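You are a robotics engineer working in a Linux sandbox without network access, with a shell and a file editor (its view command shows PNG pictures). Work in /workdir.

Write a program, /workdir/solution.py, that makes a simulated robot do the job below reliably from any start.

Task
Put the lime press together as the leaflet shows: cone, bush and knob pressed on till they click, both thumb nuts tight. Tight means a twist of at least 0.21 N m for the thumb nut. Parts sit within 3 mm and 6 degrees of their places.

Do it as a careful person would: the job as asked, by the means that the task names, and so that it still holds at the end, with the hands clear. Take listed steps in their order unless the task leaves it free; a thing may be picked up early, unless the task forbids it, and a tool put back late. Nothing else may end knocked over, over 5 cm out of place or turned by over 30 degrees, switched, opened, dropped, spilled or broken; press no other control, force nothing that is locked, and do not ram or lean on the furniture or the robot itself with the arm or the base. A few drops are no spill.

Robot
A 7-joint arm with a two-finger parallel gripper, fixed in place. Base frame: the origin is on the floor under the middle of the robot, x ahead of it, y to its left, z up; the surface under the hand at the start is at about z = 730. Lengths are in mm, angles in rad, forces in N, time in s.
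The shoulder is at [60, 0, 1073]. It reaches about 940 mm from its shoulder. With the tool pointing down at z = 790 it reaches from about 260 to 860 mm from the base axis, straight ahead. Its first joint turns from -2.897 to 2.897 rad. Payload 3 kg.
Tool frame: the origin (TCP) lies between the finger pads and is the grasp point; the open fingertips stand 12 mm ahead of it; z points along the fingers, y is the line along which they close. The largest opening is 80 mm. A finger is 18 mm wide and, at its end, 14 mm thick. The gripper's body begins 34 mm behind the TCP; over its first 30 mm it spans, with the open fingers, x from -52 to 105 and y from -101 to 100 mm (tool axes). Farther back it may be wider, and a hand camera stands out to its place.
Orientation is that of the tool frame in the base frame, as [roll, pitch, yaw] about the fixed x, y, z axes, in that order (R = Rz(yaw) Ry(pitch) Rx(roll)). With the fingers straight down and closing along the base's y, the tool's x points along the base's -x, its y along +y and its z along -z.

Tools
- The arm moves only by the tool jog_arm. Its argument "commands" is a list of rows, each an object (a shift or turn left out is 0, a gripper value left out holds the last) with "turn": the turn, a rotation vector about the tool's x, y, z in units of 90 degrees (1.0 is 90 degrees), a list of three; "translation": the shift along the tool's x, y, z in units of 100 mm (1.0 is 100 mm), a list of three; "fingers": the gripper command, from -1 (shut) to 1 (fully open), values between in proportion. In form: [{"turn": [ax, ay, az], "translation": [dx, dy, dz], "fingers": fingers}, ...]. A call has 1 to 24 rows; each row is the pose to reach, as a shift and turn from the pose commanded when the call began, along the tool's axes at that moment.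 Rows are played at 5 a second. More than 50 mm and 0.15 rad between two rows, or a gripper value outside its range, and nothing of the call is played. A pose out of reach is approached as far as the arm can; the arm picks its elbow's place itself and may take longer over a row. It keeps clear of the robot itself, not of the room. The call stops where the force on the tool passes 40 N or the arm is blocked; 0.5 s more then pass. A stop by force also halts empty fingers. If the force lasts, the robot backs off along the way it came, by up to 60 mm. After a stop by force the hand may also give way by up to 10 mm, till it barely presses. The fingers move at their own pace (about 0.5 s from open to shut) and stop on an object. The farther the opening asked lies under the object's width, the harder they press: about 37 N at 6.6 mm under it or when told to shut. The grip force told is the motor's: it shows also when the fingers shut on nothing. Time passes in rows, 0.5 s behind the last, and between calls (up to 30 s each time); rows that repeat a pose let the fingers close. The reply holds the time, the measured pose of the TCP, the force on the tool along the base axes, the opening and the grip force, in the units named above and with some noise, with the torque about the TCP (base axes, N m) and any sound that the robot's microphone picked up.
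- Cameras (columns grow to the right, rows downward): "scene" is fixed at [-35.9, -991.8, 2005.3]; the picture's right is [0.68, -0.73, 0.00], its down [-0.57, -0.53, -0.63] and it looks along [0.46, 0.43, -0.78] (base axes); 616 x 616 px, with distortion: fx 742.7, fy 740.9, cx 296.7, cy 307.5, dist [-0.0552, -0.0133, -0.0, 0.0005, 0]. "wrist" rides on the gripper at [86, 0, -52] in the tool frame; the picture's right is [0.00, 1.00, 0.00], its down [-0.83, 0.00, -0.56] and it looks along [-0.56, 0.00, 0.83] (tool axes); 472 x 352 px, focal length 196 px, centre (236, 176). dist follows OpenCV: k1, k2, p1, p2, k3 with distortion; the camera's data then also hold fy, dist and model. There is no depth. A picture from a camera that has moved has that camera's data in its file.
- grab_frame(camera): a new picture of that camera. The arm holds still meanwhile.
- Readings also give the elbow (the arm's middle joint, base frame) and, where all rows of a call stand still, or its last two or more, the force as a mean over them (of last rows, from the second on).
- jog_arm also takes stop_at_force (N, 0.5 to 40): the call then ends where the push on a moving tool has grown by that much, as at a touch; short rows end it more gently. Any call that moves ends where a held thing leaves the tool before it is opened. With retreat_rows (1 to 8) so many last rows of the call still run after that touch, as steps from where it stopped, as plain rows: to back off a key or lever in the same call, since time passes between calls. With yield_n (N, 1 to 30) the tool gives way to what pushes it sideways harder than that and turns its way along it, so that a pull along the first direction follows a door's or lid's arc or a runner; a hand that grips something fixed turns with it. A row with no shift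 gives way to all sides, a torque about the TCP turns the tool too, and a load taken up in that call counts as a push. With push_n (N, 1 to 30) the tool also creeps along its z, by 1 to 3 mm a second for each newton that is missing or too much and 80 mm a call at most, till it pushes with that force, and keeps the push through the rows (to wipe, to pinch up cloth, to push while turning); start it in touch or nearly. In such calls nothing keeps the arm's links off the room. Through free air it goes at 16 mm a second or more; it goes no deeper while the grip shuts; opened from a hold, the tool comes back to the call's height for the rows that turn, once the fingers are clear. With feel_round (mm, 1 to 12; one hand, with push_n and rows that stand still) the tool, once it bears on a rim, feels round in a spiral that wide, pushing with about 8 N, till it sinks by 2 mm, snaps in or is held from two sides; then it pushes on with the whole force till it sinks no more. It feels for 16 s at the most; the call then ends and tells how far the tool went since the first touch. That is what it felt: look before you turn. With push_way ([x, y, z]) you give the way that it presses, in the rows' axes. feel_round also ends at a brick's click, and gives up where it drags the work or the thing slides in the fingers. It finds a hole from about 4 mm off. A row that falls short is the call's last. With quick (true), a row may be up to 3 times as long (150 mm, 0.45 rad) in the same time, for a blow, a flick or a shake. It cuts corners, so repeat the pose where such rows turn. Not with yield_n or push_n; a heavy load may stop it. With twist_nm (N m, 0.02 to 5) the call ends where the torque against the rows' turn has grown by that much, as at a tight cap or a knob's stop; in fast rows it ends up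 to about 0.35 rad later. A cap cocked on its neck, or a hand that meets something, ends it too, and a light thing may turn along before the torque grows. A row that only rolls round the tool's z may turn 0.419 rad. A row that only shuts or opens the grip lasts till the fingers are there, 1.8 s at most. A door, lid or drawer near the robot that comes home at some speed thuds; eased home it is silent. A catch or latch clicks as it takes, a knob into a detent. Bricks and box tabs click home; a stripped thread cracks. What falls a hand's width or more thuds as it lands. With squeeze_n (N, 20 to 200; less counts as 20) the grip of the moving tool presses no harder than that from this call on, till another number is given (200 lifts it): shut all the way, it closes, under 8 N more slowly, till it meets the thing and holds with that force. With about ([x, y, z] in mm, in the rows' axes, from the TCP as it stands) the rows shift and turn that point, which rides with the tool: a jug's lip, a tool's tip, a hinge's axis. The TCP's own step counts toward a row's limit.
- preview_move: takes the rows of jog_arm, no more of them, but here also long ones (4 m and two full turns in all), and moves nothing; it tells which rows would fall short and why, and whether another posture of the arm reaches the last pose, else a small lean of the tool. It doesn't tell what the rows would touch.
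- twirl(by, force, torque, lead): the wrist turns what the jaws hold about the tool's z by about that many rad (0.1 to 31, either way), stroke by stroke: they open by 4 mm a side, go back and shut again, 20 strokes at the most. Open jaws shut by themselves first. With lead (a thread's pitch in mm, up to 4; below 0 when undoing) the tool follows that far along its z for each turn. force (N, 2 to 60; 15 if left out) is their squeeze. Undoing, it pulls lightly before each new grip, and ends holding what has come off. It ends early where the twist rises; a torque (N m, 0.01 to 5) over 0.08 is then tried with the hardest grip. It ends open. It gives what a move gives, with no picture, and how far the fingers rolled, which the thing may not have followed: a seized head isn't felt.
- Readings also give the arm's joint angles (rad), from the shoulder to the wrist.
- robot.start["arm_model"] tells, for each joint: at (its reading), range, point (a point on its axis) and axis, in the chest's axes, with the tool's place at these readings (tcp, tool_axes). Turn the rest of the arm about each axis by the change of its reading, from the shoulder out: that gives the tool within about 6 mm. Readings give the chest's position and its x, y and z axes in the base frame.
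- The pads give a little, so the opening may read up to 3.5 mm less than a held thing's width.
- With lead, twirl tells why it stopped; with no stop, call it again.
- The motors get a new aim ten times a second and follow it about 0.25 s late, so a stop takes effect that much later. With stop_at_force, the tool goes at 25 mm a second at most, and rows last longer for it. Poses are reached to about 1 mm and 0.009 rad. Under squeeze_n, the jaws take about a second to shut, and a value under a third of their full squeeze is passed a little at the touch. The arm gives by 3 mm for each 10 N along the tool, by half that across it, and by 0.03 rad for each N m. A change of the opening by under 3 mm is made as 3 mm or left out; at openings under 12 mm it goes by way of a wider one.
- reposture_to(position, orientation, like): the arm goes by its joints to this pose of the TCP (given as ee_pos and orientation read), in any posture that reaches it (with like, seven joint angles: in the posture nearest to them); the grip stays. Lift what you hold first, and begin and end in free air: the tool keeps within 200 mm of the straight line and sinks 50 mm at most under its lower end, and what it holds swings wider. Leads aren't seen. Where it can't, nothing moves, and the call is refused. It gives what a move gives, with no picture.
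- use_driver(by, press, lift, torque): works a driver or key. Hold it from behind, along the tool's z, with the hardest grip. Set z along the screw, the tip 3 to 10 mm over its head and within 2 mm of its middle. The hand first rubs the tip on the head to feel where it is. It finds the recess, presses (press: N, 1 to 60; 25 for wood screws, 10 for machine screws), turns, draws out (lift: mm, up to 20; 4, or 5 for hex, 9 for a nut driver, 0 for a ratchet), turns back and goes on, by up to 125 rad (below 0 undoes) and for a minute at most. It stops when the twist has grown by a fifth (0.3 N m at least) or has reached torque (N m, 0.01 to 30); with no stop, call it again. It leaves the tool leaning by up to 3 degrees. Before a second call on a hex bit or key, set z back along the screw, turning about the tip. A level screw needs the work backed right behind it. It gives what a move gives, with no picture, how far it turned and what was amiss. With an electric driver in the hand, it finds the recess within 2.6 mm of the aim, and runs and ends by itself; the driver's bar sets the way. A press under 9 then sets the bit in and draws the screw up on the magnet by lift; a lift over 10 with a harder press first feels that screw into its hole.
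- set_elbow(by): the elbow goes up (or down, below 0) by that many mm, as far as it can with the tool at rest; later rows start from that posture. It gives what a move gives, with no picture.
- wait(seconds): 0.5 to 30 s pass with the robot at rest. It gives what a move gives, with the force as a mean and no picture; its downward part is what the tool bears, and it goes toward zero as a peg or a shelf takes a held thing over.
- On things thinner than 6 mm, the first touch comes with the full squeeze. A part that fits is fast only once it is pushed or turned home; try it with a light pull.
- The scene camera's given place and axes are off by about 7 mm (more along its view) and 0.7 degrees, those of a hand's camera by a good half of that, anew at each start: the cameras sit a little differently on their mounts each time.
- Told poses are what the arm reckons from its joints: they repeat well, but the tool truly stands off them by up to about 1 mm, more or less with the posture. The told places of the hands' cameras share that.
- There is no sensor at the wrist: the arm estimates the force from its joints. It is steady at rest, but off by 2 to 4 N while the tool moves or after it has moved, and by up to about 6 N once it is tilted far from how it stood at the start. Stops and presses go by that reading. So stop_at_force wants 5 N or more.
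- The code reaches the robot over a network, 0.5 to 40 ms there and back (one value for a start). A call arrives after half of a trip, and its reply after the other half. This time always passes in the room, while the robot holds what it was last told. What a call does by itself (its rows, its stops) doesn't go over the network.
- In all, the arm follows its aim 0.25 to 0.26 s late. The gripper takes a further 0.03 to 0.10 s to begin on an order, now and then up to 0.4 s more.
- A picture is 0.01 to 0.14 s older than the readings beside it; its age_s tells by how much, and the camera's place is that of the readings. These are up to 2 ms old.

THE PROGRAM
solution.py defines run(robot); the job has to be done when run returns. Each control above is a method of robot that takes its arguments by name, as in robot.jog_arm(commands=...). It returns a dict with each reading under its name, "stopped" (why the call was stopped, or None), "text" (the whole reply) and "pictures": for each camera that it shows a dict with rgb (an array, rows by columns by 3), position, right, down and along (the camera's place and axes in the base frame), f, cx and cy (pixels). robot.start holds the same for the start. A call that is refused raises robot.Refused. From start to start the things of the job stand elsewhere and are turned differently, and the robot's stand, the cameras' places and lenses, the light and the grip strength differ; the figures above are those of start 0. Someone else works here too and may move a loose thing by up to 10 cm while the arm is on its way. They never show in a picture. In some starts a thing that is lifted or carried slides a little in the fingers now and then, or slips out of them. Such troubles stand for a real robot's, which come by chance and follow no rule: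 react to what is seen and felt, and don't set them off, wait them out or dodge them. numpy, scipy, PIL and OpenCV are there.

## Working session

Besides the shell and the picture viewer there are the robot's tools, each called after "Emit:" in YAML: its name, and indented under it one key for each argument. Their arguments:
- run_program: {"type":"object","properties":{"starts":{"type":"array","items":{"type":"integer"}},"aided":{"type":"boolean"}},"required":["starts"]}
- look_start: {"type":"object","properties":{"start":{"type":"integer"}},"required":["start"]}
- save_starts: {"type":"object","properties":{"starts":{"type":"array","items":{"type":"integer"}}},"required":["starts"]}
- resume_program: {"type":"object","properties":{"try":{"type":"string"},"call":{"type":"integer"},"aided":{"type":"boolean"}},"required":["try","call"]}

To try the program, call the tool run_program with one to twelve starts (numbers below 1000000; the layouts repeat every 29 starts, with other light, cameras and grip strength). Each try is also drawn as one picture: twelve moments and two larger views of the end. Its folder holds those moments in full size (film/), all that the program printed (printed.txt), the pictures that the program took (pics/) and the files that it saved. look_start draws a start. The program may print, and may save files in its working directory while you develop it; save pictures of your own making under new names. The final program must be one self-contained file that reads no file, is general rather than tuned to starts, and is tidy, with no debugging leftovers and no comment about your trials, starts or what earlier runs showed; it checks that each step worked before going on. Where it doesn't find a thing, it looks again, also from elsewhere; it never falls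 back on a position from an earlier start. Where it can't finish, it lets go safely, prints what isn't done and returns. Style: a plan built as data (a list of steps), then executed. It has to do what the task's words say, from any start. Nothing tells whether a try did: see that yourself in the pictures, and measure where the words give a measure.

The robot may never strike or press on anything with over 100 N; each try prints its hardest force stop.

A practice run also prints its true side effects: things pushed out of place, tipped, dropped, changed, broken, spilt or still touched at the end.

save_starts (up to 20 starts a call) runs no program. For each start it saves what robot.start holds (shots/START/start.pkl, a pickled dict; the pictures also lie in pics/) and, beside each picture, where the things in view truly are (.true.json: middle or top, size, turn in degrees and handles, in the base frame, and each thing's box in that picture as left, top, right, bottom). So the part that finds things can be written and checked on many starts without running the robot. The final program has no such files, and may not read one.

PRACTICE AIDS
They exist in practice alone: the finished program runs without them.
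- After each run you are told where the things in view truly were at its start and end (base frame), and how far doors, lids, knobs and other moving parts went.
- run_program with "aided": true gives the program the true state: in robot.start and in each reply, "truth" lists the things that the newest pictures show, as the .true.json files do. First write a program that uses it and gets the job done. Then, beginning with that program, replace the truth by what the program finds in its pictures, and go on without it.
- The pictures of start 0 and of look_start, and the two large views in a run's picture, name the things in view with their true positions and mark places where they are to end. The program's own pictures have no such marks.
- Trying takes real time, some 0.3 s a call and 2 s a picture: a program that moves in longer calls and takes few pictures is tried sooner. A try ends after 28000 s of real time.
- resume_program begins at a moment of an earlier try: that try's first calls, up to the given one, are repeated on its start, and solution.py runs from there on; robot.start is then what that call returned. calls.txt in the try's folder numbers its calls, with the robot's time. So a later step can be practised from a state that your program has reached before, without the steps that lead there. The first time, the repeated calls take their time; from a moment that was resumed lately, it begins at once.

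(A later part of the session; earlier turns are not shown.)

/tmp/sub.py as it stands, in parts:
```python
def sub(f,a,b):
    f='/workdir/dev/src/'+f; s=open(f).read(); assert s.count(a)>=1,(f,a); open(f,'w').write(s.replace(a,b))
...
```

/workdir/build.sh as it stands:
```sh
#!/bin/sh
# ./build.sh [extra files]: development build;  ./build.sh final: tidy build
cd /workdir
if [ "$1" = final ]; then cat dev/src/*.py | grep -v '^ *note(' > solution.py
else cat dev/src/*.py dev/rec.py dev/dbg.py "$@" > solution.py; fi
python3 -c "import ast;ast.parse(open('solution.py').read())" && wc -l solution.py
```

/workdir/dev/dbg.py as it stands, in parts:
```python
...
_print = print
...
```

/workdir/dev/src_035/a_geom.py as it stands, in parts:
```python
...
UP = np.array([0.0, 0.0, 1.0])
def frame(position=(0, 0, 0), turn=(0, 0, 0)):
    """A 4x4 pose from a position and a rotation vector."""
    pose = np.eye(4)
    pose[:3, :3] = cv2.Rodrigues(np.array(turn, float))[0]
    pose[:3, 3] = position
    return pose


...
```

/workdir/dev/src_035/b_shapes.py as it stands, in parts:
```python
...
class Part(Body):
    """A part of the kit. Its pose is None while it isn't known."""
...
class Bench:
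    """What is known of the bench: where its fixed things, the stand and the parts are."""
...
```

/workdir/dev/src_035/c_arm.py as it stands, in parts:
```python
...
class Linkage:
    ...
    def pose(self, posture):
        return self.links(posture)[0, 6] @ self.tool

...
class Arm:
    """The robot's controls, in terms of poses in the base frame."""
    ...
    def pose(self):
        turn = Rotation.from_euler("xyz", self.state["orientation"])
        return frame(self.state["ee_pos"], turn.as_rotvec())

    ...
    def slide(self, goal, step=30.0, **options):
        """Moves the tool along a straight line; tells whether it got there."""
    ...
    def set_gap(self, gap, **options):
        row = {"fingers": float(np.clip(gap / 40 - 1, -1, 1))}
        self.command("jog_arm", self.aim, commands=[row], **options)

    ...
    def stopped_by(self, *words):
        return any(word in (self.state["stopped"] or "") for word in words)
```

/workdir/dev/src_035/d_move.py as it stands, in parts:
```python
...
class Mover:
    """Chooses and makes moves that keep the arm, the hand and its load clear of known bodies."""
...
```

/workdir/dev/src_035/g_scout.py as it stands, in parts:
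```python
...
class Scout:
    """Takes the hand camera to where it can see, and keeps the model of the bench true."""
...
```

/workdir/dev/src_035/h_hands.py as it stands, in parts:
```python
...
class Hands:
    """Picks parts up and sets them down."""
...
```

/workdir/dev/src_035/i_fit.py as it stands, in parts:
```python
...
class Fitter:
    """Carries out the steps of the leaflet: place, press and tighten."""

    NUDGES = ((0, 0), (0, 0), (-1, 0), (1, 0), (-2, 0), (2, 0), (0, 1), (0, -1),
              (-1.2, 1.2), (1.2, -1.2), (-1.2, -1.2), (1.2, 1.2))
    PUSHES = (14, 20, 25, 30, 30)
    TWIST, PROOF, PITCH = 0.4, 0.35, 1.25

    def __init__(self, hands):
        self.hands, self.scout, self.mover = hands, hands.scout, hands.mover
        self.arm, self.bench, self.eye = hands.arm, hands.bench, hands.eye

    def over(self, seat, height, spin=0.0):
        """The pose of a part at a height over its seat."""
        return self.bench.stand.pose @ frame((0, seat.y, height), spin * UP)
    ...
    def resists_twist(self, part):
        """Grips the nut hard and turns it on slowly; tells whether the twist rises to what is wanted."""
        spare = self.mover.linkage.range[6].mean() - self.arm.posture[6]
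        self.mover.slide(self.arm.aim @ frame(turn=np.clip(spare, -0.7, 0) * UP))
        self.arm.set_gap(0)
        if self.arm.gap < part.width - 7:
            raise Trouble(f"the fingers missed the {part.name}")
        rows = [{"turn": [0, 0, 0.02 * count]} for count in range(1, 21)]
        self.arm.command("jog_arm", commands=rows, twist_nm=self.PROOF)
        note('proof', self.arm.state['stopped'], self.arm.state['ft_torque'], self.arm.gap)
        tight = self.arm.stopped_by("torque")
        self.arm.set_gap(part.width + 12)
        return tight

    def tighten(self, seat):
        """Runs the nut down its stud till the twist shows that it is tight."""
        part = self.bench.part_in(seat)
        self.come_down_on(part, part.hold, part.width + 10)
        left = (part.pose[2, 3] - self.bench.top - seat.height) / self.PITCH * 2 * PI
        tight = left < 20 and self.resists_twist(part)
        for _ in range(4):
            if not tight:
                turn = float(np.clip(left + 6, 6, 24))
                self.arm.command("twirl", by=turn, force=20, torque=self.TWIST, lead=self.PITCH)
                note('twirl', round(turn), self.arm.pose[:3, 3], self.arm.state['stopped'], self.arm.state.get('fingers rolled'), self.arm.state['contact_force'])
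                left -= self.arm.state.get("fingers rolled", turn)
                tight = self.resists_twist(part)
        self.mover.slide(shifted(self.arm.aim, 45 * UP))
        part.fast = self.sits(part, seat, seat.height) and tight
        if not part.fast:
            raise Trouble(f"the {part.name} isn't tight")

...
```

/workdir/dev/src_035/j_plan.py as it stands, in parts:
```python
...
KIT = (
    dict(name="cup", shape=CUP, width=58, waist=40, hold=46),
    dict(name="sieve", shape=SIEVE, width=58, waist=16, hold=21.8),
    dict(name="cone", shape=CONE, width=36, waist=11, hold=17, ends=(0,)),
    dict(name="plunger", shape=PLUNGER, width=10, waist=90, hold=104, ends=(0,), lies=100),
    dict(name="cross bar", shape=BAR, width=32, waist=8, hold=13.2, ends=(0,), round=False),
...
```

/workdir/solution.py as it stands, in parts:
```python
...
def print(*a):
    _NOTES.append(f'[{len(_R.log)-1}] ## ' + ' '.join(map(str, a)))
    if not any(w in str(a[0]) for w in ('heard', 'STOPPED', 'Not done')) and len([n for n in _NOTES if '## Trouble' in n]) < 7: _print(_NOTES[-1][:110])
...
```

Emit:
resume_program:
  try: "035_start2"
  call: 363
  aided: true

```text
start 2: the program ran to its end; ended at 716 s after 69 calls; force stops 0; side effects: none; picture: runs/036_start2/film.png
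truly, at the start (base frame, mm): steel juice cup middle [844.0, 380.0, 772.0], turned -162.0 degrees; pip sieve middle [691.0, 423.0, 754.0], turned -32.0 degrees; plunger middle [826.0, 92.0, 804.0], turned -6.0 degrees; cross bar middle [799.0, -281.0, 748.0], turned 72.0 degrees; ribbed cone middle [650.0, 239.0, 760.0], turned -141.0 degrees; guide bush middle [594.0, -206.0, 752.0], turned -111.0 degrees; thumb nut middle [689.0, -133.0, 750.0], turned -101.0 degrees; thumb nut middle [860.0, -72.0, 750.0], turned 80.0 degrees; push knob middle [644.0, -339.0, 757.0], turned 158.0 degrees; press stand middle [732.0, 50.0, 829.0], turned -90.0 degrees; white board middle [712.0, 50.0, 742.0], turned -90.0 degrees
truly, at the end (base frame, mm): steel juice cup middle [733.0, 49.0, 786.0], turned 162.0 degrees; pip sieve middle [733.0, 50.0, 820.0], turned -33.0 degrees; plunger middle [733.0, 50.0, 884.0], turned -5.0 degrees; cross bar middle [733.0, 49.0, 898.0], turned 90.0 degrees; guide bush middle [733.0, 49.0, 905.0], turned 174.0 degrees; thumb nut middle [732.0, -18.0, 913.0], turned 1.0 degrees; thumb nut middle [860.0, -72.0, 750.0], turned 79.0 degrees; push knob middle [644.0, -339.0, 757.0], turned 158.0 degrees; press stand middle [732.0, 50.0, 829.0], turned -90.0 degrees; white board middle [712.0, 50.0, 742.0], turned -90.0 degrees
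(913.0, 75.0)
0 up 0.10 held 0.01 spring -0.00 (913.0, 70.0) 
1 up -0.11 held 0.02 spring -0.00 (913.0, 65.0) 
2 up 0.10 held 0.04 spring -0.00 (913.0, 61.0) 
3 up 0.03 held 0.00 spring -0.00 (913.0, 56.0) 
4 up 0.08 held 0.01 spring -0.00 (913.0, 51.0) 
5 up -0.17 held 0.02 spring -0.00 (913.0, 47.0) 
6 up 0.20 held 0.03 spring -0.00 (913.0, 42.0) 
7 up 0.00 held 0.02 spring -0.00 (913.0, 38.0) 
8 up 0.03 held 0.00 spring -0.00 (913.0, 33.0) 
9 up 0.12 held 0.02 spring -0.00 (913.0, 28.0) 
10 up -0.11 held 0.01 spring -0.00 (913.0, 24.0) 
11 up 0.17 held -0.04 spring -0.00 (913.0, 19.0) 
12 up 0.02 held -0.07 spring -0.00 (913.0, 15.0) 
13 up -0.09 held -0.13 spring -0.00 (913.0, 10.0) 
14 up -0.13 held -0.01 spring -0.00 (913.0, 5.0) 
15 up 0.15 held -0.07 spring -0.00 (913.0, 1.0)
```

```bash
cd /workdir; cat > dev/x4.py <<'EOF'
def _run(robot):
    arm = Arm(robot)
    def nut():
        r = robot.grab_frame(camera='wrist')
        t = min([t for t in r['truth'] if t['name'] == 'thumb nut'], key=lambda t: norm(t['centre'] - arm.pose[:3, 3]))
        return t['centre'][2], t.get('turn', t.get('yaw'))
    out = [str(nut())]; turned = 0; n = 0
    for k in range(60):
        arm.set_gap(0)
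        t0 = arm.state['ft_torque'][2]
        step = 0.08 if n else 0.16
        arm.slide(arm.aim @ frame(turn=(0, 0, step))); turned += step
        t1, y1 = arm.state['ft_torque'][2], arm.state['orientation'][2]; h = arm.state.get("heard") or ""
        arm.set_gap(42)
        t2, y2 = arm.state['ft_torque'][2], arm.state['orientation'][2]
        n += n > 0 or t2 - t1 > 0.1
        if n or k % 5 == 0: out.append(f'{k} up {t0-t1:.2f} held {t2-t1:.2f} spring {(y2-y1)/0.03:.2f} {nut()} {h} {arm.state.get("heard") or ""}')
        if turned > 0.4: arm.slide(arm.aim @ frame(turn=(0, 0, -turned))); turned = 0
        if n > 16: break
    _print('\n'.join(out))
EOF
./build.sh dev/x4.py
```

```text
1810 solution.py
```

Emit:
resume_program:
  try: "035_start2"
  call: 363
  aided: true

```text
start 2: the program ran to its end; ended at 786 s after 139 calls; force stops 0; side effects: none; picture: runs/037_start2/film.png
truly, at the start (base frame, mm): steel juice cup middle [844.0, 380.0, 772.0], turned -162.0 degrees; pip sieve middle [691.0, 423.0, 754.0], turned -32.0 degrees; plunger middle [826.0, 92.0, 804.0], turned -6.0 degrees; cross bar middle [799.0, -281.0, 748.0], turned 72.0 degrees; ribbed cone middle [650.0, 239.0, 760.0], turned -141.0 degrees; guide bush middle [594.0, -206.0, 752.0], turned -111.0 degrees; thumb nut middle [689.0, -133.0, 750.0], turned -101.0 degrees; thumb nut middle [860.0, -72.0, 750.0], turned 80.0 degrees; push knob middle [644.0, -339.0, 757.0], turned 158.0 degrees; press stand middle [732.0, 50.0, 829.0], turned -90.0 degrees; white board middle [712.0, 50.0, 742.0], turned -90.0 degrees
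truly, at the end (base frame, mm): steel juice cup middle [733.0, 49.0, 786.0], turned 162.0 degrees; pip sieve middle [733.0, 50.0, 820.0], turned -33.0 degrees; plunger middle [733.0, 49.0, 884.0], turned -6.0 degrees; cross bar middle [733.0, 49.0, 898.0], turned 90.0 degrees; guide bush middle [733.0, 49.0, 905.0], turned 174.0 degrees; thumb nut middle [732.0, -19.0, 912.0], turned -165.0 degrees; thumb nut middle [860.0, -72.0, 750.0], turned 79.0 degrees; push knob middle [644.0, -339.0, 757.0], turned 158.0 degrees; press stand middle [732.0, 49.0, 829.0], turned -90.0 degrees; white board middle [712.0, 50.0, 742.0], turned -90.0 degrees
(913.0, 75.0)
0 up 0.06 held 0.04 spring 0.00 (913.0, 65.0)  
5 up 0.00 held 0.02 spring 0.00 (913.0, 19.0)  
10 up -0.02 held -0.08 spring -0.03 (913.0, -26.0)  
15 up -0.04 held 0.07 spring 0.00 (913.0, -72.0)  
19 up 0.19 held 0.14 spring 0.00 (913.0, -108.0)  
20 up -0.04 held -0.17 spring 0.00 (913.0, -112.0)  
21 up -0.15 held -0.13 spring 0.00 (912.0, -117.0)  
22 up -0.02 held 0.00 spring 0.00 (912.0, -122.0)  
23 up 0.05 held 0.03 spring -0.30 (912.0, -126.0)  
24 up 0.09 held -0.06 spring 0.00 (912.0, -131.0)  
25 up -0.16 held -0.16 spring 0.00 (912.0, -135.0)  
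26 up -0.43 held -0.22 spring -0.07 (912.0, -140.0)  
27 up 0.12 held -0.07 spring -0.27 (912.0, -144.0)  
28 up 0.06 held -0.14 spring -0.27 (912.0, -148.0)  
29 up -0.36 held -0.38 spring -0.30 (912.0, -153.0)  
30 up -0.54 held -0.41 spring -0.33 (912.0, -157.0)  
31 up -0.44 held -0.39 spring -0.30 (912.0, -161.0)  
32 up -0.26 held -0.46 spring -0.60 (912.0, -164.0)  
33 up -0.28 held -0.49 spring -0.30 (912.0, -165.0)  
34 up -0.22 held -0.37 spring -0.30 (912.0, -165.0)  
35 up -0.17 held -0.17 spring -0.30 (912.0, -165.0)
```

```bash
cd /workdir; cat > /tmp/e10.py <<'EOF'
exec(open('/workdir/dev/sub.py').read())
f='i_fit.py'
sub(f,'''        tight = self.arm.stopped_by("torque")
        self.arm.set_gap(part.width + 12)
        return tight
''','''        resists = self.arm.stopped_by("torque")
        if resists:
            self.arm.slide(self.arm.aim @ frame(turn=self.SNUG * UP))
        self.arm.set_gap(part.width + 12)
        return resists

    def is_tight(self, part):
        """The arm's sense of twist drifts, so the nut has to resist three times running."""
        return all(self.resists_twist(part) for _ in range(3))
''')
sub(f,'''        tight = left < 20 and self.resists_twist(part)
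        for _ in range(4):''','''        tight = left < 20 and self.is_tight(part)
        for _ in range(5):''')
sub(f,'''                tight = self.resists_twist(part)
''','''                tight = self.is_tight(part)
''')
sub(f,'TWIST, PROOF, PITCH = 0.4, 0.35, 1.25','TWIST, PROOF, SNUG, PITCH = 0.4, 0.32, 0.08, 1.25')
EOF
cat dev/sub.py; python3 /tmp/e10.py; cat > dev/x5.py <<'EOF'
def _run(robot):
    mover = Mover(Arm(robot), Bench([Part(pose=None, **entry) for entry in KIT]))
    fitter = Fitter(Hands(Scout(mover))); arm = mover.arm; part = mover.bench.parts[6]
    def nut():
        r = robot.grab_frame(camera='wrist')
        t = min([t for t in r['truth'] if t['name'] == 'thumb nut'], key=lambda t: norm(t['centre'] - arm.pose[:3, 3]))
        return t['centre'], t['yaw']
    out = [str(nut())]; n = 0
    for k in range(30):
        r = fitter.resists_twist(part); n += r
        out.append(f'{k} {r} {_NOTES[-1][11:30]} {nut()} {arm.state.get("heard") or ""}')
        if n > 9: break
    _print('\n'.join(out))
EOF
./build.sh dev/x5.py
```

```text
def sub(f,a,b):
    f='/workdir/dev/src/'+f; s=open(f).read(); assert s.count(a)>=1,(f,a); open(f,'w').write(s.replace(a,b))
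def cut(f,a,b,new):
    f='/workdir/dev/src/'+f; s=open(f).read(); i=s.index(a); j=s.index(b,i+1) if b else len(s); open(f,'w').write(s[:i]+new+s[j:])
1809 solution.py
```

Emit:
resume_program:
  try: "035_start2"
  call: 363
  aided: true

```text
start 2: the program crashed; ended at 668 s after 0 calls; force stops 0; side effects: none; picture: runs/038_start2/film.png
truly, at the start (base frame, mm): steel juice cup middle [844.0, 380.0, 772.0], turned -162.0 degrees; pip sieve middle [691.0, 423.0, 754.0], turned -32.0 degrees; plunger middle [826.0, 92.0, 804.0], turned -6.0 degrees; cross bar middle [799.0, -281.0, 748.0], turned 72.0 degrees; ribbed cone middle [650.0, 239.0, 760.0], turned -141.0 degrees; guide bush middle [594.0, -206.0, 752.0], turned -111.0 degrees; thumb nut middle [689.0, -133.0, 750.0], turned -101.0 degrees; thumb nut middle [860.0, -72.0, 750.0], turned 80.0 degrees; push knob middle [644.0, -339.0, 757.0], turned 158.0 degrees; press stand middle [732.0, 50.0, 829.0], turned -90.0 degrees; white board middle [712.0, 50.0, 742.0], turned -90.0 degrees
truly, at the end (base frame, mm): steel juice cup middle [733.0, 49.0, 786.0], turned 162.0 degrees; pip sieve middle [733.0, 50.0, 820.0], turned -32.0 degrees; plunger middle [733.0, 50.0, 884.0], turned -5.0 degrees; cross bar middle [733.0, 50.0, 898.0], turned 90.0 degrees; guide bush middle [733.0, 50.0, 905.0], turned 174.0 degrees; thumb nut middle [732.0, -18.0, 913.0], turned 75.0 degrees; thumb nut middle [860.0, -72.0, 750.0], turned 79.0 degrees; push knob middle [644.0, -339.0, 757.0], turned 158.0 degrees; press stand middle [732.0, 50.0, 829.0], turned -90.0 degrees; white board middle [712.0, 50.0, 742.0], turned -90.0 degrees
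Traceback (most recent call last):
  File "solution.py", line 1793, in run
    try: _run(_R)
         ~~~~^^^^
  File "solution.py", line 1799, in _run
    fitter = Fitter(Hands(Scout(mover))); arm = mover.arm; part = mover.bench.parts[6]
                          ~~~~~^^^^^^^
  File "solution.py", line 1065, in __init__
    self.eye = Eye(self.arm)
               ~~~^^^^^^^^^^
  File "solution.py", line 809, in __init__
    self.mount = self.told_mount = inv(arm.pose) @ camera_frame(arm.robot.start["pictures"]["wrist"])
                                                                ~~~~~~~~~~~~~~~~~~~~~~~~~~~^^^^^^^^^
KeyError: 'wrist'
```

Emit:
resume_program:
  try: "035_start23"
  call: 281
  aided: true

```text
start 23: the program crashed; ended at 529 s after 0 calls; force stops 0; side effects: none; picture: runs/039_start23/film.png
truly, at the start (base frame, mm): steel juice cup middle [363.0, 826.0, 772.0], turned -128.0 degrees; pip sieve middle [271.0, 639.0, 754.0], turned -79.0 degrees; plunger middle [336.0, 712.0, 804.0], turned -24.0 degrees; cross bar middle [684.0, 352.0, 748.0], turned -177.0 degrees; ribbed cone middle [399.0, 454.0, 760.0], turned -42.0 degrees; guide bush middle [642.0, 188.0, 752.0], turned 10.0 degrees; thumb nut middle [433.0, 359.0, 750.0], turned -68.0 degrees; thumb nut middle [754.0, 263.0, 750.0], turned -52.0 degrees; push knob middle [411.0, 225.0, 745.0], turned 112.0 degrees
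truly, at the end (base frame, mm): steel juice cup middle [552.0, 483.0, 786.0], turned -158.0 degrees; pip sieve middle [552.0, 483.0, 820.0], turned -79.0 degrees; plunger middle [552.0, 482.0, 884.0], turned -54.0 degrees; cross bar middle [552.0, 482.0, 898.0], turned 134.0 degrees; guide bush middle [552.0, 482.0, 905.0], turned 55.0 degrees; thumb nut middle [601.0, 433.0, 913.0], turned 156.0 degrees; thumb nut middle [754.0, 263.0, 750.0], turned -52.0 degrees; push knob middle [411.0, 225.0, 745.0], turned 112.0 degrees; press stand middle [553.0, 482.0, 829.0], turned -45.0 degrees; white board middle [539.0, 468.0, 742.0], turned -45.0 degrees
Traceback (most recent call last):
  File "solution.py", line 1793, in run
    try: _run(_R)
         ~~~~^^^^
  File "solution.py", line 1799, in _run
    fitter = Fitter(Hands(Scout(mover))); arm = mover.arm; part = mover.bench.parts[6]
                          ~~~~~^^^^^^^
  File "solution.py", line 1065, in __init__
    self.eye = Eye(self.arm)
               ~~~^^^^^^^^^^
  File "solution.py", line 809, in __init__
    self.mount = self.told_mount = inv(arm.pose) @ camera_frame(arm.robot.start["pictures"]["wrist"])
                                                                ~~~~~~~~~~~~~~~~~~~~~~~~~~~^^^^^^^^^
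KeyError: 'wrist'
```

```bash
cd /workdir; sed -i 's/^    mover = Mover(Arm(robot), Bench/    robot.start["pictures"] = robot.grab_frame(camera="wrist")["pictures"]\n&/' dev/x5.py; ./build.sh dev/x5.py
```

```text
1810 solution.py
```

Emit:
resume_program:
  try: "035_start2"
  call: 363
  aided: true

```text
start 2: the program ran to its end; ended at 773 s after 92 calls; force stops 0; side effects: none; picture: runs/040_start2/film.png
truly, at the start (base frame, mm): steel juice cup middle [844.0, 380.0, 772.0], turned -162.0 degrees; pip sieve middle [691.0, 423.0, 754.0], turned -32.0 degrees; plunger middle [826.0, 92.0, 804.0], turned -6.0 degrees; cross bar middle [799.0, -281.0, 748.0], turned 72.0 degrees; ribbed cone middle [650.0, 239.0, 760.0], turned -141.0 degrees; guide bush middle [594.0, -206.0, 752.0], turned -111.0 degrees; thumb nut middle [689.0, -133.0, 750.0], turned -101.0 degrees; thumb nut middle [860.0, -72.0, 750.0], turned 80.0 degrees; push knob middle [644.0, -339.0, 757.0], turned 158.0 degrees; press stand middle [732.0, 50.0, 829.0], turned -90.0 degrees; white board middle [712.0, 50.0, 742.0], turned -90.0 degrees
truly, at the end (base frame, mm): steel juice cup middle [733.0, 49.0, 786.0], turned 162.0 degrees; pip sieve middle [733.0, 50.0, 820.0], turned -33.0 degrees; plunger middle [733.0, 49.0, 884.0], turned -5.0 degrees; cross bar middle [733.0, 49.0, 898.0], turned 90.0 degrees; guide bush middle [733.0, 49.0, 905.0], turned 174.0 degrees; thumb nut middle [732.0, -19.0, 912.0], turned -161.0 degrees; thumb nut middle [860.0, -72.0, 750.0], turned 79.0 degrees; push knob middle [644.0, -339.0, 757.0], turned 158.0 degrees; press stand middle [732.0, 49.0, 829.0], turned -90.0 degrees; white board middle [712.0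, 50.0, 742.0], turned -90.0 degrees
([732.0, -18.0, 913.0], 75.0)
0 False one [-0.28, -0.06,  ([732.0, -18.0, 913.0], 38.0) 
1 False None [-0.17, 0.08,  ([732.0, -18.0, 913.0], 2.0) 
2 False None [-0.22, 0.0, - ([732.0, -18.0, 913.0], -34.0) 
3 False None [-0.37, 0.16,  ([732.0, -18.0, 913.0], -71.0) 
4 False None [-0.04, -0.03, ([732.0, -18.0, 913.0], -107.0) 
5 False None [-0.23, 0.19,  ([732.0, -18.0, 912.0], -142.0) 
6 True stopped in row 6: t ([732.0, -18.0, 912.0], -155.0) 
7 True stopped in row 5: t ([732.0, -18.0, 912.0], -156.0) 
8 True stopped in row 3: t ([732.0, -18.0, 912.0], -156.0) 
9 True stopped in row 5: t ([732.0, -18.0, 912.0], -159.0) 
10 True stopped in row 2: t ([732.0, -18.0, 912.0], -158.0) 
11 True stopped in row 6: t ([732.0, -18.0, 912.0], -159.0) 
12 True stopped in row 8: t ([732.0, -18.0, 912.0], -162.0) 
13 True stopped in row 3: t ([732.0, -19.0, 912.0], -162.0) 
14 True stopped in row 3: t ([732.0, -19.0, 912.0], -162.0) 
15 True stopped in row 3: t ([732.0, -19.0, 912.0], -161.0)
```

Emit:
resume_program:
  try: "035_start23"
  call: 281
  aided: true

```text
start 23: the program ran to its end; ended at 638 s after 92 calls; force stops 0; side effects: none; picture: runs/041_start23/film.png
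truly, at the start (base frame, mm): steel juice cup middle [363.0, 826.0, 772.0], turned -128.0 degrees; pip sieve middle [271.0, 639.0, 754.0], turned -79.0 degrees; plunger middle [336.0, 712.0, 804.0], turned -24.0 degrees; cross bar middle [684.0, 352.0, 748.0], turned -177.0 degrees; ribbed cone middle [399.0, 454.0, 760.0], turned -42.0 degrees; guide bush middle [642.0, 188.0, 752.0], turned 10.0 degrees; thumb nut middle [433.0, 359.0, 750.0], turned -68.0 degrees; thumb nut middle [754.0, 263.0, 750.0], turned -52.0 degrees; push knob middle [411.0, 225.0, 745.0], turned 112.0 degrees
truly, at the end (base frame, mm): steel juice cup middle [552.0, 482.0, 786.0], turned -158.0 degrees; pip sieve middle [552.0, 482.0, 820.0], turned -80.0 degrees; plunger middle [552.0, 481.0, 884.0], turned -54.0 degrees; cross bar middle [552.0, 481.0, 898.0], turned 134.0 degrees; guide bush middle [552.0, 481.0, 905.0], turned 55.0 degrees; thumb nut middle [600.0, 433.0, 912.0], turned -99.0 degrees; thumb nut middle [754.0, 263.0, 750.0], turned -52.0 degrees; push knob middle [411.0, 225.0, 745.0], turned 112.0 degrees; press stand middle [553.0, 481.0, 829.0], turned -46.0 degrees; white board middle [539.0, 468.0, 742.0], turned -45.0 degrees
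([601.0, 433.0, 913.0], 156.0)
0 False one [0.13, -0.29, 0 ([601.0, 433.0, 913.0], 120.0) 
1 False None [0.15, -0.17,  ([600.0, 433.0, 913.0], 84.0) 
2 False None [0.07, -0.18,  ([600.0, 433.0, 913.0], 48.0) 
3 False None [0.41, -0.02,  ([600.0, 433.0, 913.0], 12.0) 
4 False None [0.13, -0.13,  ([600.0, 433.0, 913.0], -24.0) 
5 False None [-0.18, -0.26, ([600.0, 433.0, 912.0], -61.0) 
6 True stopped in row 9: t ([600.0, 433.0, 912.0], -79.0) 
7 True stopped in row 14:  ([600.0, 433.0, 912.0], -92.0) 
8 True stopped in row 7: t ([600.0, 433.0, 912.0], -94.0) 
9 True stopped in row 7: t ([600.0, 433.0, 912.0], -97.0) 
10 True stopped in row 6: t ([600.0, 433.0, 912.0], -98.0) 
11 True stopped in row 2: t ([600.0, 433.0, 912.0], -98.0) 
12 True stopped in row 2: t ([600.0, 433.0, 912.0], -98.0) 
13 True stopped in row 2: t ([600.0, 433.0, 912.0], -99.0) 
14 True stopped in row 2: t ([600.0, 433.0, 912.0], -99.0) 
15 True stopped in row 2: t ([600.0, 433.0, 912.0], -99.0)
```

```bash
cd /workdir; cat dev/x2.py
```

```text
def _run(robot):
    mover = Mover(Arm(robot), Bench([Part(pose=None, **entry) for entry in KIT]))
    scout = Scout(mover); hands = Hands(scout); fitter = Fitter(hands); scout.begin(); arm = mover.arm
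    rng = np.random.default_rng(int(abs(arm.robot.start['pictures']['scene']['position'][0]) * 100))
    def rec():
        mover.failures.append(mover.target)
        if not mover.load and arm.gap > 4: arm.set_gap(arm.gap + 8)
        if arm.aim[2, 3] < 1000: mover.feel(shifted(arm.aim, 30 * UP), 15)
        if mover.load: hands.stage()
        scout.take_stock()
    def get(part):
        for k in range(3):
            if attempt(hands.fetch, part): return True
            any(attempt(rec) for _ in range(3))
    def drop(part):
        site = mover.bench.site; p = inv(site) @ arm.pose; p = p[:3, 3]
        y = np.clip(p[1], -330, 330); y = np.sign(y) * max(abs(y), 170)
        ap = mover.choose([site @ hand_frame((-60, y, part.hold + rng.uniform(90, 150)), a * 0.5, l) for l in [rng.uniform(-.5, .5)] for a in range(12)], rng.uniform(0, 1, 12), arm.gap)
        if ap: mover.travel(ap)
        arm.set_gap(80); mover.load = None; part.pose = None
    res = []
    for part in [mover.bench.parts[i] for i in DROP]:
        note('=====', part.name)
        if not get(part): res.append(part.name + ':NOFETCH'); continue
        attempt(drop, part); n0 = len(robot.log)
        any(attempt(rec) for _ in range(3))
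        ok = get(part); res.append(f'{part.name}:{"ok" if ok else "FAIL"} {len(robot.log)-n0}')
        if ok and not attempt(hands.stage): any(attempt(rec) for _ in range(3))
    _print(res)
DROP = (0, 1, 2, 3, 4, 5, 6, 8)
```

```bash
cd /workdir; sed -i 's/^DROP = .*/DROP = (0, 3)/' dev/x2.py; ./build.sh dev/x2.py
```

```text
1827 solution.py
```

Emit:
run_program:
  starts: [113,204,306,5,10,12]
  aided: true

```text
start 113: the program ran to its end; ended at 384 s after 214 calls; force stops 0; side effects: none; picture: runs/042_start113/film.png
truly, at the start (base frame, mm): steel juice cup middle [704.0, 211.0, 772.0], turned 16.0 degrees; pip sieve middle [537.0, 25.0, 754.0], turned -164.0 degrees; plunger middle [804.0, 281.0, 804.0], turned -33.0 degrees; cross bar middle [702.0, -286.0, 748.0], turned 41.0 degrees; ribbed cone middle [564.0, 347.0, 760.0], turned -79.0 degrees; guide bush middle [565.0, -208.0, 752.0], turned -146.0 degrees; thumb nut middle [616.0, 154.0, 750.0], turned -27.0 degrees; thumb nut middle [816.0, -176.0, 750.0], turned 52.0 degrees; push knob middle [538.0, -93.0, 757.0], turned -144.0 degrees
truly, at the end (base frame, mm): steel juice cup middle [653.0, 270.0, 772.0], turned 72.0 degrees; pip sieve middle [537.0, 25.0, 754.0], turned -164.0 degrees; plunger middle [533.0, 210.0, 804.0], turned 0.0 degrees; cross bar middle [702.0, -286.0, 748.0], turned 41.0 degrees; ribbed cone middle [564.0, 347.0, 760.0], turned -79.0 degrees; guide bush middle [565.0, -208.0, 752.0], turned -146.0 degrees; thumb nut middle [613.0, 127.0, 750.0], turned -7.0 degrees; thumb nut middle [816.0, -176.0, 750.0], turned 52.0 degrees; push knob middle [538.0, -93.0, 757.0], turned -144.0 degrees; press stand middle [682.0,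 0.0, 829.0], turned -90.0 degrees; white board middle [662.0, 0.0, 742.0], turned -90.0 degrees
['cup:ok 72', 'plunger:ok 51']

start 204: the program ran to its end; ended at 195 s after 117 calls; force stops 0; side effects: none; picture: runs/042_start204/film.png
truly, at the start (base frame, mm): steel juice cup middle [522.0, 636.0, 772.0], turned -64.0 degrees; pip sieve middle [407.0, 498.0, 754.0], turned -163.0 degrees; plunger middle [373.0, 697.0, 804.0], turned 172.0 degrees; cross bar middle [755.0, 328.0, 748.0], turned -26.0 degrees; ribbed cone middle [368.0, 395.0, 760.0], turned -153.0 degrees; guide bush middle [672.0, 176.0, 752.0], turned 149.0 degrees; thumb nut middle [572.0, 291.0, 750.0], turned -132.0 degrees; thumb nut middle [877.0, 224.0, 750.0], turned -86.0 degrees; push knob middle [790.0, 118.0, 757.0], turned 155.0 degrees
truly, at the end (base frame, mm): steel juice cup middle [247.0, 574.0, 772.0], turned 43.0 degrees; pip sieve middle [407.0, 498.0, 754.0], turned -163.0 degrees; plunger middle [481.0, 340.0, 804.0], turned -161.0 degrees; cross bar middle [755.0, 328.0, 748.0], turned -26.0 degrees; ribbed cone middle [368.0, 395.0, 760.0], turned -153.0 degrees; guide bush middle [672.0, 176.0, 752.0], turned 149.0 degrees; thumb nut middle [572.0, 291.0, 750.0], turned -132.0 degrees; thumb nut middle [877.0, 224.0, 750.0], turned -86.0 degrees; push knob middle [790.0, 118.0, 757.0], turned 155.0 degrees; press stand middle [588.0, 447.0, 829.0], turned -45.0 degrees; white board middle [574.0, 433.0, 742.0], turned -45.0 degrees
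[44] ## Trouble: the cup slipped out of the fingers
['cup:ok 22', 'plunger:ok 24']

start 306: the program ran to its end; ended at 324 s after 185 calls; force stops 0; side effects: none; picture: runs/042_start306/film.png
truly, at the start (base frame, mm): steel juice cup middle [514.0, 660.0, 772.0], turned 32.0 degrees; pip sieve middle [256.0, 588.0, 754.0], turned 106.0 degrees; plunger middle [329.0, 790.0, 804.0], turned 150.0 degrees; cross bar middle [743.0, 415.0, 748.0], turned -44.0 degrees; ribbed cone middle [385.0, 454.0, 760.0], turned -52.0 degrees; guide bush middle [698.0, 122.0, 752.0], turned -88.0 degrees; thumb nut middle [628.0, 156.0, 750.0], turned -29.0 degrees; thumb nut middle [698.0, 347.0, 750.0], turned 140.0 degrees; push knob middle [716.0, 185.0, 757.0], turned -137.0 degrees
truly, at the end (base frame, mm): steel juice cup middle [384.0, 568.0, 772.0], turned -28.0 degrees; pip sieve middle [256.0, 588.0, 754.0], turned 106.0 degrees; plunger middle [552.0, 271.0, 804.0], turned 104.0 degrees; cross bar middle [743.0, 415.0, 748.0], turned -44.0 degrees; ribbed cone middle [385.0, 454.0, 760.0], turned -52.0 degrees; guide bush middle [698.0, 122.0, 752.0], turned -88.0 degrees; thumb nut middle [628.0, 156.0, 750.0], turned -29.0 degrees; thumb nut middle [698.0, 347.0, 750.0], turned 140.0 degrees; push knob middle [716.0, 185.0, 757.0], turned -137.0 degrees; press stand middle [553.0, 482.0, 829.0], turned -45.0 degrees; white board middle [539.0, 468.0, 742.0], turned -45.0 degrees
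[131] ## Trouble: the plunger slipped out of the fingers
['cup:ok 64', 'plunger:ok 23']

start 5: the program ran to its end; ended at 594 s after 342 calls; force stops 0; side effects: none; picture: runs/042_start5/film.png
truly, at the start (base frame, mm): steel juice cup middle [367.0, 690.0, 772.0], turned 122.0 degrees; pip sieve middle [209.0, 752.0, 754.0], turned -89.0 degrees; plunger middle [383.0, 810.0, 804.0], turned -153.0 degrees; cross bar middle [688.0, 516.0, 748.0], turned -53.0 degrees; ribbed cone middle [241.0, 576.0, 760.0], turned -99.0 degrees; guide bush middle [430.0, 433.0, 752.0], turned 148.0 degrees; thumb nut middle [580.0, 207.0, 750.0], turned -157.0 degrees; thumb nut middle [655.0, 400.0, 750.0], turned 173.0 degrees; push knob middle [496.0, 380.0, 757.0], turned 43.0 degrees
truly, at the end (base frame, mm): steel juice cup middle [324.0, 470.0, 772.0], turned 6.0 degrees; pip sieve middle [209.0, 752.0, 754.0], turned -89.0 degrees; plunger middle [347.0, 602.0, 804.0], turned 133.0 degrees; cross bar middle [688.0, 516.0, 748.0], turned -53.0 degrees; ribbed cone middle [232.0, 582.0, 760.0], turned -106.0 degrees; guide bush middle [430.0, 433.0, 752.0], turned 148.0 degrees; thumb nut middle [580.0, 207.0, 750.0], turned -157.0 degrees; thumb nut middle [655.0, 400.0, 750.0], turned 173.0 degrees; push knob middle [496.0, 380.0, 757.0], turned 43.0 degrees; press stand middle [517.0, 518.0, 829.0], turned -45.0 degrees; white board middle [503.0, 504.0, 742.0], turned -45.0 degrees
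[71] ## Trouble: the cup slipped out of the fingers
[183] ## Trouble: the cup is stuck
['cup:ok 204', 'plunger:ok 50']

start 10: the program ran to its end; ended at 260 s after 153 calls; force stops 0; side effects: none; picture: runs/042_start10/film.png
truly, at the start (base frame, mm): steel juice cup middle [754.0, 109.0, 772.0], turned -54.0 degrees; pip sieve middle [486.0, 139.0, 754.0], turned 25.0 degrees; plunger middle [667.0, 307.0, 804.0], turned -50.0 degrees; cross bar middle [675.0, -365.0, 748.0], turned -176.0 degrees; ribbed cone middle [552.0, 0.0, 760.0], turned -58.0 degrees; guide bush middle [617.0, -459.0, 752.0], turned -153.0 degrees; thumb nut middle [545.0, -112.0, 750.0], turned -63.0 degrees; thumb nut middle [646.0, -304.0, 750.0], turned 134.0 degrees; push knob middle [581.0, -218.0, 757.0], turned -27.0 degrees; press stand middle [682.0, -50.0, 829.0], turned -90.0 degrees; white board middle [662.0, -50.0, 742.0], turned -90.0 degrees
truly, at the end (base frame, mm): steel juice cup middle [651.0, 160.0, 772.0], turned -56.0 degrees; pip sieve middle [486.0, 139.0, 754.0], turned 25.0 degrees; plunger middle [560.0, 281.0, 804.0], turned -123.0 degrees; cross bar middle [675.0, -365.0, 748.0], turned -176.0 degrees; ribbed cone middle [552.0, 0.0, 760.0], turned -58.0 degrees; guide bush middle [617.0, -459.0, 752.0], turned -153.0 degrees; thumb nut middle [545.0, -112.0, 750.0], turned -63.0 degrees; thumb nut middle [646.0, -304.0, 750.0], turned 134.0 degrees; push knob middle [581.0, -218.0, 757.0], turned -27.0 degrees; press stand middle [682.0, -50.0, 829.0], turned -90.0 degrees; white board middle [662.0, -50.0, 742.0], turned -90.0 degrees
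['cup:ok 59', 'plunger:ok 24']

start 12: the program ran to its end; ended at 347 s after 193 calls; force stops 0; side effects: none; picture: runs/042_start12/film.png
truly, at the start (base frame, mm): steel juice cup middle [683.0, 98.0, 772.0], turned 93.0 degrees; pip sieve middle [504.0, 101.0, 754.0], turned 97.0 degrees; plunger middle [714.0, 285.0, 804.0], turned -2.0 degrees; cross bar middle [685.0, -446.0, 748.0], turned 154.0 degrees; ribbed cone middle [576.0, 227.0, 760.0], turned -54.0 degrees; guide bush middle [531.0, -171.0, 752.0], turned -171.0 degrees; thumb nut middle [538.0, -234.0, 750.0], turned 6.0 degrees; thumb nut middle [803.0, -233.0, 750.0], turned 179.0 degrees; push knob middle [504.0, -408.0, 757.0], turned -104.0 degrees; press stand middle [682.0, -100.0, 829.0], turned -90.0 degrees; white board middle [662.0, -100.0, 742.0], turned -90.0 degrees
truly, at the end (base frame, mm): steel juice cup middle [654.0, 109.0, 772.0], turned 152.0 degrees; pip sieve middle [504.0, 101.0, 754.0], turned 97.0 degrees; plunger middle [532.0, -40.0, 804.0], turned 39.0 degrees; cross bar middle [685.0, -446.0, 748.0], turned 154.0 degrees; ribbed cone middle [530.0, 253.0, 760.0], turned -140.0 degrees; guide bush middle [531.0, -171.0, 752.0], turned -171.0 degrees; thumb nut middle [538.0, -234.0, 750.0], turned 6.0 degrees; thumb nut middle [803.0, -233.0, 750.0], turned 179.0 degrees; push knob middle [504.0, -408.0, 757.0], turned -104.0 degrees; press stand middle [682.0, -100.0, 829.0], turned -90.0 degrees; white board middle [662.0, -100.0, 742.0], turned -90.0 degrees
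['cup:ok 76', 'plunger:ok 49']
```

```bash
cd /workdir; for s in 113 5 12; do echo == $s; grep -v -E "hover|gap |find (cross|sieve|cone|bush|knob|thumb)|grip \[" runs/042_start$s/notes.txt | cut -c1-170; done
```

```text
== 113
[3] bench 0.77
[28] find plunger 0.57 [804.2 280.4 804.6] t0 (true [804.0, 281.0, 804.0] t0)
[28] find cup 0.7 [704.8 210.6 770.1] t0 (true [704.0, 211.0, 772.0] t0)
[28] ===== cup
[33] inspect cup 0.77 [704.5 210.6 770.2] t0 (true [704.0, 211.0, 772.0] t0)
[44] ##   [44] heard thud in jog_arm
[55] stock 0.76 0.76 [-0.09 -0.22]
[55] find cup 0.58 [703.5 152.3 771. ] t91 (true [703.0, 153.0, 771.0] t90)
[61] inspect cup 0.68 [703.2 152.5 769.8] t90 (true [703.0, 153.0, 771.0] t90)
[72] stage [661.68 261.21 773.51] cost 5.77 tilt 90
[81] inspect cup 0.59 [654.7 269.5 769.8] t91 (true [654.0, 269.0, 770.0] t90)
[93] stage [651.79 271.18 783.56] cost 1.71 tilt 0
[108] inspect cup 0.85 [654.1 268.3 770.3] t0 (true [654.0, 268.0, 772.0] t0)
[117] stage [655.13 269.64 787.9 ] cost 1.64 tilt 0
[121] ===== plunger
[127] inspect plunger 0.73 [804.6 281.  802.8] t0 (true [804.0, 281.0, 804.0] t0)
[127] review thumb nut 0.33
[137] stage [532.86 240.12 846.3 ] cost 2.44 tilt 0
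[148] inspect plunger 0.86 [533.3 239.6 803.2] t0 (true [533.0, 240.0, 804.0] t0)
[170] stock 0.81 0.81 [ 0.11 -0.29]
[170] find plunger 0.63 [560.  203.2 760.3] t103 (true [559.0, 203.0, 760.0] t103)
[174] inspect plunger 0.56 [560.2 203.3 759.2] t103 (true [559.0, 203.0, 760.0] t103)
[185] stage [523.44 240.04 834.33] cost 2.08 tilt 0
[201] inspect plunger 0.8 [535.7 240.  803.5] t0 (true [535.0, 240.0, 804.0] t0)
[201] review thumb nut 0.07
[210] stage [532.37 209.48 846.3 ] cost 1.98 tilt 0
cpu 120 pics 56 calls 215
== 5
[3] bench 0.64
[28] find plunger 0.64 [383.4 809.4 804.3] t0 (true [383.0, 810.0, 804.0] t0)
[28] find cup 0.75 [367.1 688.3 771.4] t0 (true [367.0, 690.0, 772.0] t0)
[28] ===== cup
[32] inspect cup 0.8 [366.8 689.2 771.6] t0 (true [367.0, 690.0, 772.0] t0)
[52] stock 0.75 0.76 [-0.05 -0.24]
[52] find cup 0.53 [389.9 614.  770.7] t92 (true [390.0, 615.0, 771.0] t90)
[57] inspect cup 0.63 [390.  614.2 771.1] t90 (true [390.0, 615.0, 771.0] t90)
[66] stage [328.5  536.02 782.85] cost 2.38 tilt 0
[71] ##   [71] STOPPED reposture_to: the held thing left the tool; the commanded pose is now the measured one F=[0.5, -2.3, -2.6] p=[354.0, 572.7, 983.5]
[71] ##   [71] heard thud in reposture_to
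[71] ## Trouble: the cup slipped out of the fingers
[83] stock 0.78 0.79 [-0.36 -0.32]
[83] find cup 0.73 [295.3 714.2 771.7] t180 (true [295.0, 715.0, 772.0] t180)
[88] inspect cup 0.73 [294.9 714.6 772.2] t180 (true [295.0, 715.0, 772.0] t180)
[97] stage [176.96 643.15 777.81] cost 8.11 tilt 102
[114] inspect cup 0.42 [175.6 645.9 770.6] t89 (true [175.0, 646.0, 770.0] t90)
[126] stage [327.09 496.02 790.29] cost 1.75 tilt 0
[140] inspect cup 0.69 [350.5 526.1 772.2] t180 (true [350.0, 527.0, 772.0] t180)
[145] inspect cup 0.68 [350.4 526.3 771.9] t180 (true [350.0, 527.0, 772.0] t180)
[154] stage [306.09 516.01 778.82] cost 8.27 tilt 102
[170] inspect cup 0.68 [301.4 514.6 771.4] t90 (true [301.0, 515.0, 771.0] t90)
[183] ## Trouble: the cup is stuck
[197] stock 0.78 0.79 [-0.26 -0.18]
[197] find cup 0.5 [314.  550.2 770.6] t92 (true [314.0, 551.0, 770.0] t90)
[201] inspect cup 0.6 [313.9 550.7 770.9] t91 (true [314.0, 551.0, 770.0] t90)
[218] stage [322.96 495.77 783.66] cost 1.58 tilt 0
[238] inspect cup 0.87 [326.6 494.9 771.7] t0 (true [326.0, 496.0, 772.0] t0)
[247] stage [326.81 496.1  789.99] cost 1.43 tilt 0
[251] ===== plunger
[259] inspect plunger 0.77 [382.8 810.2 805. ] t0 (true [383.0, 810.0, 804.0] t0)
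[268] stage [368.3 622.4 846.9] cost 2.99 tilt 0
[277] inspect plunger 0.85 [368.1 623.2 804.4] t0 (true [368.0, 624.0, 804.0] t0)
[287] ##   [287] heard thud in jog_arm
[297] stock 0.74 0.75 [ 0.06 -0.45]
[297] find plunger 0.51 [236.6 500.7 760. ] t103 (true [238.0, 502.0, 756.0] t110)
[297] find cup 0.62 [324.6 469.  769.9] t0 (true [324.0, 470.0, 772.0] t0)
[301] inspect plunger 0.39 [235.7 500.5 760.1] t107 (true [238.0, 502.0, 756.0] t110)
[314] stage [340.03 593.19 838.76] cost 2.33 tilt 0
[329] inspect plunger 0.74 [350.7 603.6 804.2] t0 (true [350.0, 604.0, 804.0] t0)
[338] stage [347.64 601.29 846.7 ] cost 2.16 tilt 0
cpu 155 pics 82 calls 343
== 12
[3] bench 0.73
[28] find plunger 0.79 [714.1 285.5 804.4] t0 (true [714.0, 285.0, 804.0] t0)
[28] find cup 0.79 [682.7  98.  771.8] t0 (true [683.0, 98.0, 772.0] t0)
[28] ===== cup
[32] inspect cup 0.88 [683.1  98.1 771.5] t0 (true [683.0, 98.0, 772.0] t0)
[43] ##   [43] heard thud in jog_arm
[56] stock 0.75 0.78 [-0.34 -0.53]
[56] find cup 0.67 [690.2  48.9 771. ] t91 (true [690.0, 48.0, 771.0] t90)
[60] inspect cup 0.74 [690.2  48.4 771.1] t91 (true [690.0, 48.0, 771.0] t90)
[72] stage [659.25 103.27 775.25] cost 5.12 tilt 90
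[81] inspect cup 0.67 [654.6 108.8 770.9] t90 (true [654.0, 108.0, 771.0] t90)
[95] stage [648.96 113.53 785.03] cost 1.14 tilt 0
[111] inspect cup 0.85 [651.9 109.8 771.4] t0 (true [652.0, 110.0, 772.0] t0)
[120] stage [652.29 110.53 789.93] cost 1.08 tilt 0
[124] ===== plunger
[129] inspect plunger 0.8 [714.2 285.7 803.3] t0 (true [714.0, 285.0, 804.0] t0)
[139] ##   [139] heard thud in jog_arm
[151] stock 0.81 0.83 [-0.38 -0.52]
[151] find plunger 0.65 [722.1 245.2 760.6] t102 (true [722.0, 245.0, 760.0] t103)
[155] inspect plunger 0.51 [718.2 243.9 761.1] t102 (true [722.0, 245.0, 760.0] t103)
[165] stage [532.12 -36.41 834.24] cost 2.46 tilt 0
[180] inspect plunger 0.91 [531.5 -39.9 804.2] t0 (true [532.0, -40.0, 804.0] t0)
[189] stage [532.25 -40.06 847.1 ] cost 2.07 tilt 0
cpu 113 pics 51 calls 194
```

```bash
cd /workdir; ./build.sh final; python3 -m pyflakes solution.py 2>&1 | head; awk 'length>120{print FILENAME":"FNR": "length}' solution.py; grep -n "note\|truth\|debug" solution.py; cat > /tmp/unused.py <<'EOF'
import ast,re,collections
src=open('/workdir/solution.py').read(); t=ast.parse(src)
names=collections.Counter(re.findall(r'[A-Za-z_]\w*',src))
for n in ast.walk(t):
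    if isinstance(n,(ast.FunctionDef,ast.ClassDef)) and names[n.name]<2: print('unused def',n.name)
    if isinstance(n,ast.Name) and isinstance(n.ctx,ast.Store) and names[n.id]<2: print('unused name',n.id)
    if isinstance(n,ast.Attribute) and isinstance(n.ctx,ast.Store) and names[n.attr]<2: print('unused attr',n.attr)
    if isinstance(n,ast.FunctionDef):
        st={x.id for x in ast.walk(n) if isinstance(x,ast.Name) and isinstance(x.ctx,ast.Store)}|{a.arg for a in n.args.args}
        ld={x.id for x in ast.walk(n) if isinstance(x,ast.Name) and isinstance(x.ctx,ast.Load)}
        if st-ld-{'_','self'}: print(n.name,st-ld-{'_','self'})
    if isinstance(n,(ast.Import,ast.ImportFrom)):
        for a in n.names:
            if names[a.asname or a.name]<2: print('import',a.name)
EOF
python3 /tmp/unused.py
```

```text
1725 solution.py
python3.13: No module named pyflakes
solution.py:1016: 122
unused def run
```

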